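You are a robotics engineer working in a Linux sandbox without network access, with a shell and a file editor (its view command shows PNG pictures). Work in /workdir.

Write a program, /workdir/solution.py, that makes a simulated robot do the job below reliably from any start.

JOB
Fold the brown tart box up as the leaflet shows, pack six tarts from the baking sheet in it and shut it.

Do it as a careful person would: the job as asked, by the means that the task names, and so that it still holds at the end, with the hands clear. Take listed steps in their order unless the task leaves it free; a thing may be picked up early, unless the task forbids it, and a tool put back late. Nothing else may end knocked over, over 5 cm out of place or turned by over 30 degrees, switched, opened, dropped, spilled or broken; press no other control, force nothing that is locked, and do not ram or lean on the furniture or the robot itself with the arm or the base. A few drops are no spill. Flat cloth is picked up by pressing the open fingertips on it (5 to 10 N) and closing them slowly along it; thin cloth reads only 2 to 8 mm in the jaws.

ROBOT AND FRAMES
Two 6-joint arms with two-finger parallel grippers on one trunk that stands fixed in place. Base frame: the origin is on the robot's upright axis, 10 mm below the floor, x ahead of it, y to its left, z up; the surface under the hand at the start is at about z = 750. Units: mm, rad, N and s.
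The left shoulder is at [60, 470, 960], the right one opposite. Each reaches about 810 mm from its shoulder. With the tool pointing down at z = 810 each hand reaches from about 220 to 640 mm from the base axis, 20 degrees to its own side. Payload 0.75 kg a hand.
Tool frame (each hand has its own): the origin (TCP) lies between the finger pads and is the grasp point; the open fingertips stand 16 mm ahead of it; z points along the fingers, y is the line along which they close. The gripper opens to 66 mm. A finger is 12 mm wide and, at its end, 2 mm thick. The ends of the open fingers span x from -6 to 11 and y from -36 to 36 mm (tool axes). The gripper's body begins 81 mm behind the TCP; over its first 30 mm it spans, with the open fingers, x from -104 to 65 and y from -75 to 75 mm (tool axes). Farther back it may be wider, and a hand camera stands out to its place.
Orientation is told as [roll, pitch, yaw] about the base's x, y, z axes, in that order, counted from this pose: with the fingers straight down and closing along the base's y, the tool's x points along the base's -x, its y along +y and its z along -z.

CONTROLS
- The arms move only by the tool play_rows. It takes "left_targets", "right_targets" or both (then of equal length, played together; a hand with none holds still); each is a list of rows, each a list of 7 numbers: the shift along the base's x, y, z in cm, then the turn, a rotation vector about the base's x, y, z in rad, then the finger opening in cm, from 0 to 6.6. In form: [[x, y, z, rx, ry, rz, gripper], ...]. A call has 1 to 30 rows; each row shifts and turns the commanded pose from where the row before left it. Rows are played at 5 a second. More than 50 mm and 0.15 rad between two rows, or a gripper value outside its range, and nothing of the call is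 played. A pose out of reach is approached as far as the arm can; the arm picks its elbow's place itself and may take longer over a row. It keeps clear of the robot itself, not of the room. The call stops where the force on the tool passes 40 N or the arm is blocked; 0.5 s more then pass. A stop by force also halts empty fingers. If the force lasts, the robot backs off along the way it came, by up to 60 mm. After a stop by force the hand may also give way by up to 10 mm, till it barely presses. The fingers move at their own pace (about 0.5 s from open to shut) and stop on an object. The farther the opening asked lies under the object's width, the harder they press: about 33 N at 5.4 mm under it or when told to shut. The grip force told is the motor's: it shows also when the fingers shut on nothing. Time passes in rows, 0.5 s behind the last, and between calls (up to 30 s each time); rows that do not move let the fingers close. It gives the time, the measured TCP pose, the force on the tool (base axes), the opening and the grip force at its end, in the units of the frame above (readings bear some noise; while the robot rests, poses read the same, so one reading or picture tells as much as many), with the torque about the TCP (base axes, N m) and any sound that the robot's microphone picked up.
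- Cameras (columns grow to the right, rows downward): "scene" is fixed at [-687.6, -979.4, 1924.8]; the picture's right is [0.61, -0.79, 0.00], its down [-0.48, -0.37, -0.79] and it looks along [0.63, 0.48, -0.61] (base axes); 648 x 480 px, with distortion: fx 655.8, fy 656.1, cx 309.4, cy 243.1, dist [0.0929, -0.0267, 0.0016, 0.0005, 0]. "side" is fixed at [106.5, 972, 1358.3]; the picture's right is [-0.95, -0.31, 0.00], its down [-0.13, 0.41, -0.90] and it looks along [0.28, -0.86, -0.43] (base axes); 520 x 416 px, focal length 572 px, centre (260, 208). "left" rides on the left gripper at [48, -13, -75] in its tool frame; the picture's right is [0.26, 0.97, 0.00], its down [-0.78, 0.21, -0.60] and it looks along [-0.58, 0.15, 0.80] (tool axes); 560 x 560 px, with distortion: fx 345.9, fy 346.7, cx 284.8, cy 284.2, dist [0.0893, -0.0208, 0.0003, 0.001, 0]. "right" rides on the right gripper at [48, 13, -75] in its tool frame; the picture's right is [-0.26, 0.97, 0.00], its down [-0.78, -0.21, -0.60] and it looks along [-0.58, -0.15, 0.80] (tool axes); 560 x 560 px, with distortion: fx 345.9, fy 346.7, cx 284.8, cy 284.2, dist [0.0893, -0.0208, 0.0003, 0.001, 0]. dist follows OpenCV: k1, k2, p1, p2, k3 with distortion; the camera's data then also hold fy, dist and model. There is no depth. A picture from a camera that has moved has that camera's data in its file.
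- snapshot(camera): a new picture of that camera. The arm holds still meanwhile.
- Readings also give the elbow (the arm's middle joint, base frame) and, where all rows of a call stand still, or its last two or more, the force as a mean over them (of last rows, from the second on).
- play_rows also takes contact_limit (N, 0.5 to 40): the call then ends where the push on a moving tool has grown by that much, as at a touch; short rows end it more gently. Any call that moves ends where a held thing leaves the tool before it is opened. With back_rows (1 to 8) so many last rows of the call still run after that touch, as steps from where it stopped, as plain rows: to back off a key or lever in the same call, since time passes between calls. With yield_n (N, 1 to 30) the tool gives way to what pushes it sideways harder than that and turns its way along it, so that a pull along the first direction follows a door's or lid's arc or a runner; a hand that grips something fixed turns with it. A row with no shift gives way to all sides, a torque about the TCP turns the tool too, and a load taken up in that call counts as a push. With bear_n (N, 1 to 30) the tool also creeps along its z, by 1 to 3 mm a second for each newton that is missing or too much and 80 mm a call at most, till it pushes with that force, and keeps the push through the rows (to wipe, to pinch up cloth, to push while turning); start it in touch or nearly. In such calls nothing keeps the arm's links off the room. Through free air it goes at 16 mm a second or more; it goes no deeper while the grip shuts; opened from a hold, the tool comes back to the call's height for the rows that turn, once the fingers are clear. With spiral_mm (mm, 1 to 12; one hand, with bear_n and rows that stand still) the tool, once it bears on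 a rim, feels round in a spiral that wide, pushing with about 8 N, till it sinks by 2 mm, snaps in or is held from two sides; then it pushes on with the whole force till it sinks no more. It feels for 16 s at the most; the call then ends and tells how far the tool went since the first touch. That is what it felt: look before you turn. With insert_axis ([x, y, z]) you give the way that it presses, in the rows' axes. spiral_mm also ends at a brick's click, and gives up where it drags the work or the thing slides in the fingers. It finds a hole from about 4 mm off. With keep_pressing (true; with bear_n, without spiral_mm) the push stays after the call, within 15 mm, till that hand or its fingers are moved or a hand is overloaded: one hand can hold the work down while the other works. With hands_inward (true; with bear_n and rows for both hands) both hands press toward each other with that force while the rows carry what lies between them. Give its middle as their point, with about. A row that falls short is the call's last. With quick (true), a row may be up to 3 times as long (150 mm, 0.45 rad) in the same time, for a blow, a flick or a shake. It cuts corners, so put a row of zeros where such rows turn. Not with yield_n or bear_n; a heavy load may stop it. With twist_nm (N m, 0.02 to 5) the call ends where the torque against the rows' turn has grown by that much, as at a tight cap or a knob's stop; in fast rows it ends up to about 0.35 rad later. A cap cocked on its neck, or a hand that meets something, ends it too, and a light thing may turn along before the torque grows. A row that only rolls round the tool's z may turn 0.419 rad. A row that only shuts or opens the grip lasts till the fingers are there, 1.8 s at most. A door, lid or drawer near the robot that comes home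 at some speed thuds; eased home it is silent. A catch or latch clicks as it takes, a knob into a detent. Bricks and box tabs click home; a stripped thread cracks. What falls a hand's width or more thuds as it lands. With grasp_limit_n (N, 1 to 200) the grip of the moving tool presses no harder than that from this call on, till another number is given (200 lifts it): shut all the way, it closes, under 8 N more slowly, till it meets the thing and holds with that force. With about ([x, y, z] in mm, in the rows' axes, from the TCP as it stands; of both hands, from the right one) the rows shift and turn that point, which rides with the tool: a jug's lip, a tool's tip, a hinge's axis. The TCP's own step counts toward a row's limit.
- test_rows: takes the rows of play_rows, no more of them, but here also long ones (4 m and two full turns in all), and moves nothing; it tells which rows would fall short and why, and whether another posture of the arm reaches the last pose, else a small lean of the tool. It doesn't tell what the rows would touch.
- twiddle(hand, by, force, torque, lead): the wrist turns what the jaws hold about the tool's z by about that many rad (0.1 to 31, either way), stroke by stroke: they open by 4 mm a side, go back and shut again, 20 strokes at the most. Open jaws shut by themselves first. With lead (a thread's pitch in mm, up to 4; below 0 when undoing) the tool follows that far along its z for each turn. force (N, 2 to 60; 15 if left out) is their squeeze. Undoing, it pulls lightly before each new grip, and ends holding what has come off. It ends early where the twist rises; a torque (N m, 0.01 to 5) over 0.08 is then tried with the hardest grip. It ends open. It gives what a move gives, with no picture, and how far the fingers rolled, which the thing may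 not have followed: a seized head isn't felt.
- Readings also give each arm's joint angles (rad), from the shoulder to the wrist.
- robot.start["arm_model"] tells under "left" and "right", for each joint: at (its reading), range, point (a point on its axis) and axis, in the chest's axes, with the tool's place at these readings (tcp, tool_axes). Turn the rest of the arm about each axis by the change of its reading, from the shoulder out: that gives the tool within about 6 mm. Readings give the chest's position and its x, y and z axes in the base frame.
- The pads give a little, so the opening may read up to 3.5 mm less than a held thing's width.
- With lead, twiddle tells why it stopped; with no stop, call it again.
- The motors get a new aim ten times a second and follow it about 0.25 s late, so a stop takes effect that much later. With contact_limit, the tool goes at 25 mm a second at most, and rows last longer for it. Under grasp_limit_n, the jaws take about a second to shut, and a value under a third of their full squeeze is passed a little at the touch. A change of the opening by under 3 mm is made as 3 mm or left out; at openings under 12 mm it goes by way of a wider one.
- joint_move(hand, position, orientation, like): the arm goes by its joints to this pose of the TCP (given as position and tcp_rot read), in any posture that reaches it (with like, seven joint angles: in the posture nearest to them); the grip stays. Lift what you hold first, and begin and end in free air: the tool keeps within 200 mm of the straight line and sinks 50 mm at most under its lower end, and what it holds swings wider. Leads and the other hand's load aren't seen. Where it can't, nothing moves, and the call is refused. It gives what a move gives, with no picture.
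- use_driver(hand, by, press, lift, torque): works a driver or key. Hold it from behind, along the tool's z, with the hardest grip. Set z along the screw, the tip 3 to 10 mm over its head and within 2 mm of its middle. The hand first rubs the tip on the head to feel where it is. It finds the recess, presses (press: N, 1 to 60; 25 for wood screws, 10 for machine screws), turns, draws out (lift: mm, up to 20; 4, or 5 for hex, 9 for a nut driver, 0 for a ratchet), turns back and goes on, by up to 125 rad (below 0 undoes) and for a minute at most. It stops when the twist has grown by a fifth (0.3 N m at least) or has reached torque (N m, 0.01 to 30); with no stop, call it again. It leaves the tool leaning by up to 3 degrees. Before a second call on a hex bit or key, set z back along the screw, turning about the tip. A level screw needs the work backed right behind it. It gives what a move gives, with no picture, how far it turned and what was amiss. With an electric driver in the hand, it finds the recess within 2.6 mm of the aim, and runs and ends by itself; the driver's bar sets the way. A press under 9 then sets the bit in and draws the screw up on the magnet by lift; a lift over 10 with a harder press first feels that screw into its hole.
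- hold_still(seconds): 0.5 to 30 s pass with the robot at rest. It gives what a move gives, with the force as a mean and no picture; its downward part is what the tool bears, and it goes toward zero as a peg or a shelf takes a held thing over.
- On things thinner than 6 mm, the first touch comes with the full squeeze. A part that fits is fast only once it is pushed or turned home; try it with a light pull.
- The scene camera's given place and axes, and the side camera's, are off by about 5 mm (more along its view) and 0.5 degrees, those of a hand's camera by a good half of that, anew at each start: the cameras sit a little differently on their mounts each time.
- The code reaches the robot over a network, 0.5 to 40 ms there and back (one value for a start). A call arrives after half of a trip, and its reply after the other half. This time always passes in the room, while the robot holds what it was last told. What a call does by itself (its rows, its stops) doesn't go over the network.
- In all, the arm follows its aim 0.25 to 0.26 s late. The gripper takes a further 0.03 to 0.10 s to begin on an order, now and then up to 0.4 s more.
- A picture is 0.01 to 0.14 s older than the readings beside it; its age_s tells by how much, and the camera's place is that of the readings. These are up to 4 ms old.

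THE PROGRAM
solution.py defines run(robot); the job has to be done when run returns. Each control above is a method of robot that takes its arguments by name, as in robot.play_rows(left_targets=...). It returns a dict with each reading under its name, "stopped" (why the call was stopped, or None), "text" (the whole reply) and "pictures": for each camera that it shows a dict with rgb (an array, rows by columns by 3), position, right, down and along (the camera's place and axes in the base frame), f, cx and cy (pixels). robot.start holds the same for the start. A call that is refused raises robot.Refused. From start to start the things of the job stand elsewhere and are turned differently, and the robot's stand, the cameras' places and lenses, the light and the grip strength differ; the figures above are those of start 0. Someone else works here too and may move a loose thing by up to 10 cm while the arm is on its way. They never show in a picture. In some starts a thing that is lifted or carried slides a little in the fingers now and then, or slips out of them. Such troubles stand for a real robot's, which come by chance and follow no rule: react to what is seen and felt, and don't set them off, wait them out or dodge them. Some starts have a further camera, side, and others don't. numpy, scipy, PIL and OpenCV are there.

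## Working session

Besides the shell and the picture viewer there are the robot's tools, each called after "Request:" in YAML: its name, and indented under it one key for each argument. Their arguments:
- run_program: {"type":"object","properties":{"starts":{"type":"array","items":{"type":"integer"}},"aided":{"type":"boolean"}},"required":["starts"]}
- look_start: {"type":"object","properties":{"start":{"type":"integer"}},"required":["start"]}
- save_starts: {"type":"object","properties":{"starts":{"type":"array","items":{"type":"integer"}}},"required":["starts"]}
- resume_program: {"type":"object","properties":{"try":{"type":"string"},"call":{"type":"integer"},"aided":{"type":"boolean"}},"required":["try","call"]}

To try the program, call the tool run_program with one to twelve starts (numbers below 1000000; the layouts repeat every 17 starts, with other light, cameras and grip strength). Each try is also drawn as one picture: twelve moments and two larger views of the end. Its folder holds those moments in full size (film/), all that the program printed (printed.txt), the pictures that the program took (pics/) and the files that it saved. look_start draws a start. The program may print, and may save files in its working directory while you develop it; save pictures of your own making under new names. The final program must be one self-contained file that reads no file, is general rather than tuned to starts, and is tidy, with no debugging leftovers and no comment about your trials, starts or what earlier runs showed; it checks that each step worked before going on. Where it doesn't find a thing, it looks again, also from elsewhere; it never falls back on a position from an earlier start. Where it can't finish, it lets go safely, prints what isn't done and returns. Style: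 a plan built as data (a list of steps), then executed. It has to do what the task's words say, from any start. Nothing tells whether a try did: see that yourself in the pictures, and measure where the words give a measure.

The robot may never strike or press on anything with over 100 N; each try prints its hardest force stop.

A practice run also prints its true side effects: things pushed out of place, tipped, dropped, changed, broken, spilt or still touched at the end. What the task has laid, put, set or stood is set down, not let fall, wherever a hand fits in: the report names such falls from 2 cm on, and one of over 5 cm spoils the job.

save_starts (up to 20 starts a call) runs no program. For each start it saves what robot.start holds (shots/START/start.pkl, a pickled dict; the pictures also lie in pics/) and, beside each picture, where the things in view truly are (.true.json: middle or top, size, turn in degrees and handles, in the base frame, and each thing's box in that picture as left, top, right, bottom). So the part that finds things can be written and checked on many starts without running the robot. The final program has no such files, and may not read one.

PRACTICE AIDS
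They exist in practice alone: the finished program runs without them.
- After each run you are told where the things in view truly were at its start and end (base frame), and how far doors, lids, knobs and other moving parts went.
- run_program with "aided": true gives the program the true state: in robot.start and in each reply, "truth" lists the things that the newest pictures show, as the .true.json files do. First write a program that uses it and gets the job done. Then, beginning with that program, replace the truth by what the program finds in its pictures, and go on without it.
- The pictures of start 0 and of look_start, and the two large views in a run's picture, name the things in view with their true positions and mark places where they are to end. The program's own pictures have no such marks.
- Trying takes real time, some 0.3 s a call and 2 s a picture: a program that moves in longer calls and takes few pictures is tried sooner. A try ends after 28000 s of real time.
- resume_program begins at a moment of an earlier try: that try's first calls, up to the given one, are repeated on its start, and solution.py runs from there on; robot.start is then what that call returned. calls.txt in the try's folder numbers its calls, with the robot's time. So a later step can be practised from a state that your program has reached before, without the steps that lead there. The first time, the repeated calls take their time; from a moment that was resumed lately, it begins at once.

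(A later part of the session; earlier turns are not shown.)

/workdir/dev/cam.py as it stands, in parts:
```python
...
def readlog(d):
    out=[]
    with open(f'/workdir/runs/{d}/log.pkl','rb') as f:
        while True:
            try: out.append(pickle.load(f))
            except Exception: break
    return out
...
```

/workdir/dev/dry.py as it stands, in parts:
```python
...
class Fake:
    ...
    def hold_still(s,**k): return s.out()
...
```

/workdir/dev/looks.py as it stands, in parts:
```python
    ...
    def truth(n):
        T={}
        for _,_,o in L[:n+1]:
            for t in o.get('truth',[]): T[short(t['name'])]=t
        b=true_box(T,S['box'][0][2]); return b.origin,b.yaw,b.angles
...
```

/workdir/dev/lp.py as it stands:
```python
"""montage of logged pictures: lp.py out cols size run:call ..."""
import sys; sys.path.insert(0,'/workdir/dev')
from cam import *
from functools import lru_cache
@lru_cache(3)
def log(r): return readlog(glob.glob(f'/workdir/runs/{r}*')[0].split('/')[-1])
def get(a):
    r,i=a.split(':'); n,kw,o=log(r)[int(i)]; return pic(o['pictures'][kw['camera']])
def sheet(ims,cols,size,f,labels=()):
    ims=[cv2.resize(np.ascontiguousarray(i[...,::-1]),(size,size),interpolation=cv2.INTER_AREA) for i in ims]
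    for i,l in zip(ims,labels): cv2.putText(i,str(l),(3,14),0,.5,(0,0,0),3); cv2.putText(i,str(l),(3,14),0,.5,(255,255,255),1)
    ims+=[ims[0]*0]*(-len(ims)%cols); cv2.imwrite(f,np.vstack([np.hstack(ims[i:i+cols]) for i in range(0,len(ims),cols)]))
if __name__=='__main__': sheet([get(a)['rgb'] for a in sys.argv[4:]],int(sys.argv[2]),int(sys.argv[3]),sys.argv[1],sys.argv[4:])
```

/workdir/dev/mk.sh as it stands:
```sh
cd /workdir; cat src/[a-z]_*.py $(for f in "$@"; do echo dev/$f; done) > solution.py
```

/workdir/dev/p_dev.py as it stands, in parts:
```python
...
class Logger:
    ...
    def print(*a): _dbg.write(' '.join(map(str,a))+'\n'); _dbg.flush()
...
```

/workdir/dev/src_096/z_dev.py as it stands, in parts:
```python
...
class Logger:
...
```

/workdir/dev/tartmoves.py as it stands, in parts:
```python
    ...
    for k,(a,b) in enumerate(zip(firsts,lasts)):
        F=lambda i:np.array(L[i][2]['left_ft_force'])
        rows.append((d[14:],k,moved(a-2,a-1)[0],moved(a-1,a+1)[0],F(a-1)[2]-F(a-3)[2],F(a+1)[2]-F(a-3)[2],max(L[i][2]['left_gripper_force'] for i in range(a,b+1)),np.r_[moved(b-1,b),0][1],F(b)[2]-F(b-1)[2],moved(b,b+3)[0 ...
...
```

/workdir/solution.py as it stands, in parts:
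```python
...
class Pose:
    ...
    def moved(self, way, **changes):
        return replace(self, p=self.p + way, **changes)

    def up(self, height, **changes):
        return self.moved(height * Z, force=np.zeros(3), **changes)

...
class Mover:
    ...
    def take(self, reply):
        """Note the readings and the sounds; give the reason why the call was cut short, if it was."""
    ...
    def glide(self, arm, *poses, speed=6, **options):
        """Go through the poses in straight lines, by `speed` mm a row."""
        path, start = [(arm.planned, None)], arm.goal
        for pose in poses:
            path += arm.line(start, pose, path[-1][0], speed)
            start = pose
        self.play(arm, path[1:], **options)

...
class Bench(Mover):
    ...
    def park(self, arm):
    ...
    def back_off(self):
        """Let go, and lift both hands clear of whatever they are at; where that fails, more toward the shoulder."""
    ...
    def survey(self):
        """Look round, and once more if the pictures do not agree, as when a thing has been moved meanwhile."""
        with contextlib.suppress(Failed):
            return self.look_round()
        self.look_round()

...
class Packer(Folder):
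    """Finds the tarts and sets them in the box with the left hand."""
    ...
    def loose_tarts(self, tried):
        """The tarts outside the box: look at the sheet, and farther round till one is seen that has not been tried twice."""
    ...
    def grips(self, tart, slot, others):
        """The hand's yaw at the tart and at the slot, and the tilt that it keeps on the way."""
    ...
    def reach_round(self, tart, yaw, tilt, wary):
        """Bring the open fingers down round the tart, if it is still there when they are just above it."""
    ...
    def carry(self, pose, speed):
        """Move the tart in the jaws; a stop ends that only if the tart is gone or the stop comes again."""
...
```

View /tmp/p.png

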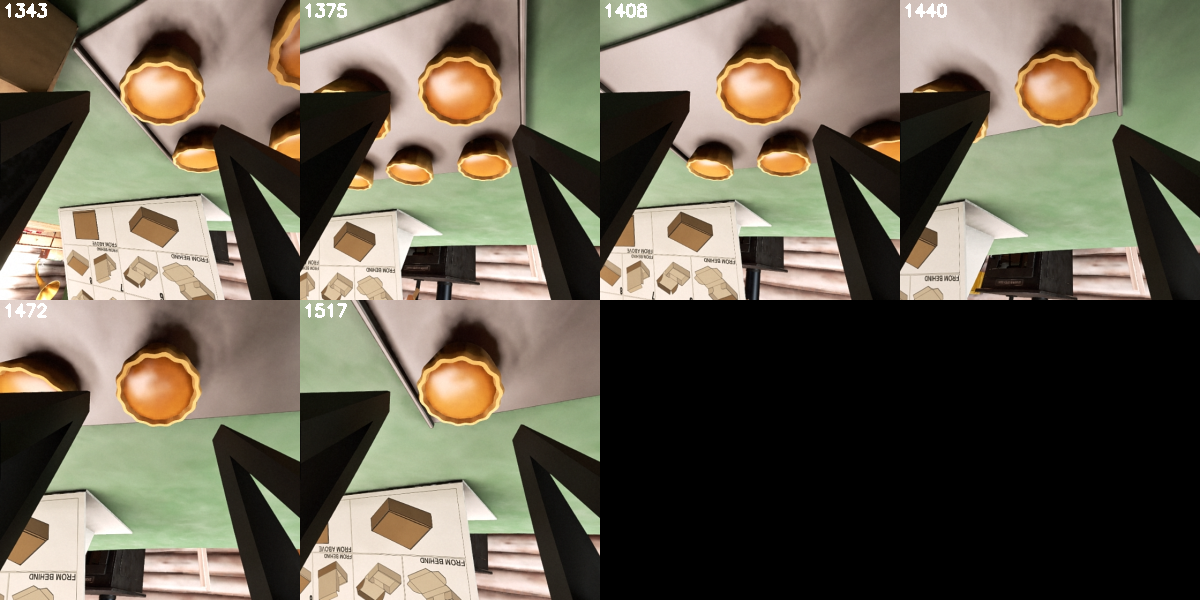

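```bash
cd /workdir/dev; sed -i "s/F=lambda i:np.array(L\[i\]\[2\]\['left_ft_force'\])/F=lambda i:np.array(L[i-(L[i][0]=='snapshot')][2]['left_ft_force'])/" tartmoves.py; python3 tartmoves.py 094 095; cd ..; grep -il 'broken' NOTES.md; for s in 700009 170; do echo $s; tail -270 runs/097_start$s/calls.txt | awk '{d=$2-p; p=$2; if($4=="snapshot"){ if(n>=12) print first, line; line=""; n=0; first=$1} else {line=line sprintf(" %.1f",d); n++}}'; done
```

```text
133
descent [0. 0. 0. 0. 0. 0.] [('094_start121', 0), ('094_start121', 1), ('094_start121', 2)]
closing [0.  0.2 1.4 3.2 4.5 7.1] [('095_start151', 3), ('094_start144', 2), ('095_start151', 0)]
dFz_down [-2.  -0.7  0.4  1.6  2.2  4.7] [('094_start124', 3), ('095_start136', 5), ('095_start136', 4)]
dFz_shut [-2.8 -1.6 -0.3  1.   1.6  6.8] [('094_start124', 3), ('094_start144', 5), ('095_start138', 3)]
grip [ 1.6  2.9  6.1  9.1 10.6 13.1] [('094_start144', 1), ('094_start127', 5), ('094_start127', 1)]
neighbour [0. 0. 0. 0. 0. 0.] [('094_start121', 0), ('094_start121', 1), ('094_start121', 2)]
dFz_set [-4.2 -1.   0.3  1.6  2.2  3.1] [('094_start127', 5), ('094_start123', 2), ('095_start138', 5)]
release [0.  0.  2.  4.2 6.2 9.2] [('095_start138', 5), ('095_start136', 5), ('095_start145', 3)]
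gap [37.3 40.5 42.9 46.2 47.3 50.5] [('094_start144', 4), ('094_start132', 5), ('095_start148', 1)]
NOTES.md
700009
1271  1.9 3.1 1.5 1.6 0.8 1.1 3.3 1.7 2.0 2.0 1.1 2.5 2.0 1.1
1303  2.2 3.1 1.6 1.1 3.1 1.2 4.5 1.7 2.0 1.5 1.2 2.5 1.8 1.0
1335  1.9 2.2 1.5 1.1 1.6 1.1 4.3 1.8 1.9 1.2 1.2 2.5 2.9 1.0
1367  2.2 2.3 1.5 1.3 3.3 1.2 2.7 1.7 2.0 0.9 1.1 2.6 1.8 1.0
1399  2.2 2.7 1.6 1.1 2.3 1.2 4.5 1.7 2.0 1.1 1.2 2.5 1.8 1.0
1443  1.9 2.2 1.5 1.1 1.9 1.1 3.3 1.8 1.9 1.2 1.1 2.6 2.2 1.1
1493  6.1 1.6 1.4 6.1 3.5 2.1 4.7 2.0 3.5 3.1 3.8 3.2 3.6 1.0
170
1315  2.0 1.9 1.5 1.7 0.9 1.1 3.3 1.8 1.9 0.9 1.1 2.5 2.2 1.0
1347  1.9 2.2 1.5 1.1 3.3 1.1 4.6 1.7 1.9 1.5 1.2 2.5 2.0 1.0
1379  2.1 2.7 1.5 1.1 1.5 1.1 4.4 1.7 2.1 1.6 1.1 2.5 3.2 1.0
1411  2.2 2.6 1.5 1.2 3.5 1.1 2.7 1.8 2.1 1.5 1.1 2.6 2.2 1.0
1465  2.0 2.1 1.5 1.1 3.1 1.2 3.9 1.8 1.9 1.6 1.1 2.5 2.6 1.0
1509  1.9 1.9 1.5 1.2 1.9 1.1 3.2 1.8 1.9 1.9 1.2 2.5 3.9 1.0
1559  6.0 1.1 1.3 6.2 3.3 2.0 0.7 4.5 2.0 3.5 3.1 3.7 0.8 3.2 1.0 3.2 1.0
```

```bash
cd /workdir/dev; cat > grips.py <<'EOF'
from S import *
for d in sys.argv[1:]:
    L=readlog(d)
    g=[i for i,(n,kw,o) in enumerate(L) if kw.get('grasp_limit_n',200)<5 and 'left_targets' in kw]
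    firsts=[i for i in g if i-1 not in g and i-2 not in g]; lasts=[i for i in g if i+1 not in g and i+2 not in g]
    print(d)
    for a,b in zip(firsts,lasts):
        print('  ',a,' '.join('%.1f/%.0f'%(L[i][2]['left_finger_gap'],L[i][2]['left_gripper_force']) for i in range(a,b+3) if L[i][0]!='snapshot'))
EOF
python3 grips.py 094_start144 094_start127 095_start138
```

```text
094_start144
   1411 45.9/2 46.2/3 46.2/2 46.2/3 46.2/3 46.2/3 46.2/3 46.2/3 60.1/0 66.0/0
   1465 48.8/4 44.2/13 44.2/4 44.2/5 44.2/4 44.2/4 44.2/4 44.2/3 58.1/0 66.0/0
   1497 48.8/4 43.9/2 44.6/4 44.6/4 44.6/4 44.6/4 44.6/4 44.6/4 58.4/0 63.4/0
   1529 47.5/5 46.9/2 46.9/3 46.9/2 46.9/2 46.9/3 46.9/2 46.9/2 60.7/0 63.7/0
   1561 51.2/1 50.5/2 46.2/4 46.5/4 46.5/3 46.5/2 46.5/3 46.5/3 60.4/0 63.4/0
   1605 48.8/0 43.6/8 43.9/4 43.9/4 43.9/4 43.9/4 43.9/4 43.9/4 58.1/0 66.0/0
094_start127
   1325 48.2/6 46.8/2 46.8/2 46.8/2 46.8/2 46.8/2 46.8/2 46.8/2 60.8/0 65.8/0
   1357 49.8/11 46.4/2 46.4/2 46.4/2 46.4/3 46.4/2 46.4/2 46.4/3 60.4/0 64.4/0
   1389 48.0/8 44.0/3 44.0/4 44.0/4 44.0/3 44.0/4 44.0/4 44.0/3 58.0/0 66.0/0
   1421 49.8/7 47.2/3 47.2/2 47.2/2 47.2/2 47.2/2 47.2/2 47.2/2 61.2/0 66.0/0
   1453 50.8/7 43.4/10 43.8/5 43.8/4 43.8/4 43.8/4 43.8/4 43.8/5 58.0/0 66.0/0
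   1485 51.6/1 44.4/12 43.6/5 43.6/5 43.6/5 43.6/4 43.6/5 43.6/4 57.6/0 63.6/0
095_start138
   1445 45.5/7 43.9/3 43.9/2 43.9/3 43.9/3 43.9/2 43.9/2 43.9/2 57.8/0 65.7/0
   1477 47.2/2 43.6/3 43.6/3 43.6/3 43.6/3 43.6/2 43.6/3 43.6/2 57.8/0 63.7/0
   1509 46.9/9 41.6/2 40.9/5 40.9/4 40.9/4 40.9/5 40.9/5 40.9/5 54.8/0 66.0/0
   1541 46.5/2 40.9/8 40.9/4 40.9/4 40.9/5 40.9/4 40.9/4 40.9/4 54.8/0 65.7/0
   1585 43.2/6 40.6/3 41.2/5 41.2/5 41.2/5 41.2/5 41.2/5 41.2/6 55.1/0 65.7/0
   1629 42.2/0 40.3/4 40.3/4 40.3/4 40.3/3 40.3/4 40.3/4 40.3/4 54.5/0 65.7/0
```

```bash
cd /workdir
cat > dev/g3.py <<'EOF'
WORKER=Packer
def run(robot):
    L=Logger(robot); m=Packer(L); m.survey(); m.park(m.right); a=m.left; rng=np.random.default_rng(0)
    limits={(403,-92):8,(447,-167):11,(276,-85):15,(346,-71):20}
    limit=next((v for k,v in limits.items() if np.linalg.norm(np.array(L.truth['floor']['centre'][:2])-k)<5),None)
    tarts=m.loose_tarts(np.empty((0,3)))[:6]; n=0
    for k,tart in enumerate(tarts):
        try:
            yaw,_,tilt=m.grips(tart,tart,np.delete(tarts,k,0)); m.reach_round(tart,yaw,tilt,True); home=a.goal
            for _ in range(1 if limit else 35):
                m.carry(a.goal,40); m.take(L.hold_still(seconds=1)); n+=1
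                if limit:
                    for f in range(4,limit+1):
                        m.glide(a,a.goal,a.goal,speed=40,grasp_limit_n=f); dbg('limit',f,a.gap,a.grip)
                free=replace(a.goal,gap=min(a.gap+14,62)); m.glide(a,free,free,speed=40)
                m.glide(a,replace(home,gap=66),home.moved(home.R@(rng.uniform(-1,1,3)*(1,2.5,2)),gap=66),speed=4)
            m.glide(a,home.up(64),speed=6)
        except (Stopped,Unreachable) as e: dbg('!!',repr(e)); m.back_off()
        if limit and n: break
    print('limit',limit,'grips',n)
EOF
sh dev/mk.sh g3.py; python3 -m py_compile solution.py
```

```text
(no output)
```

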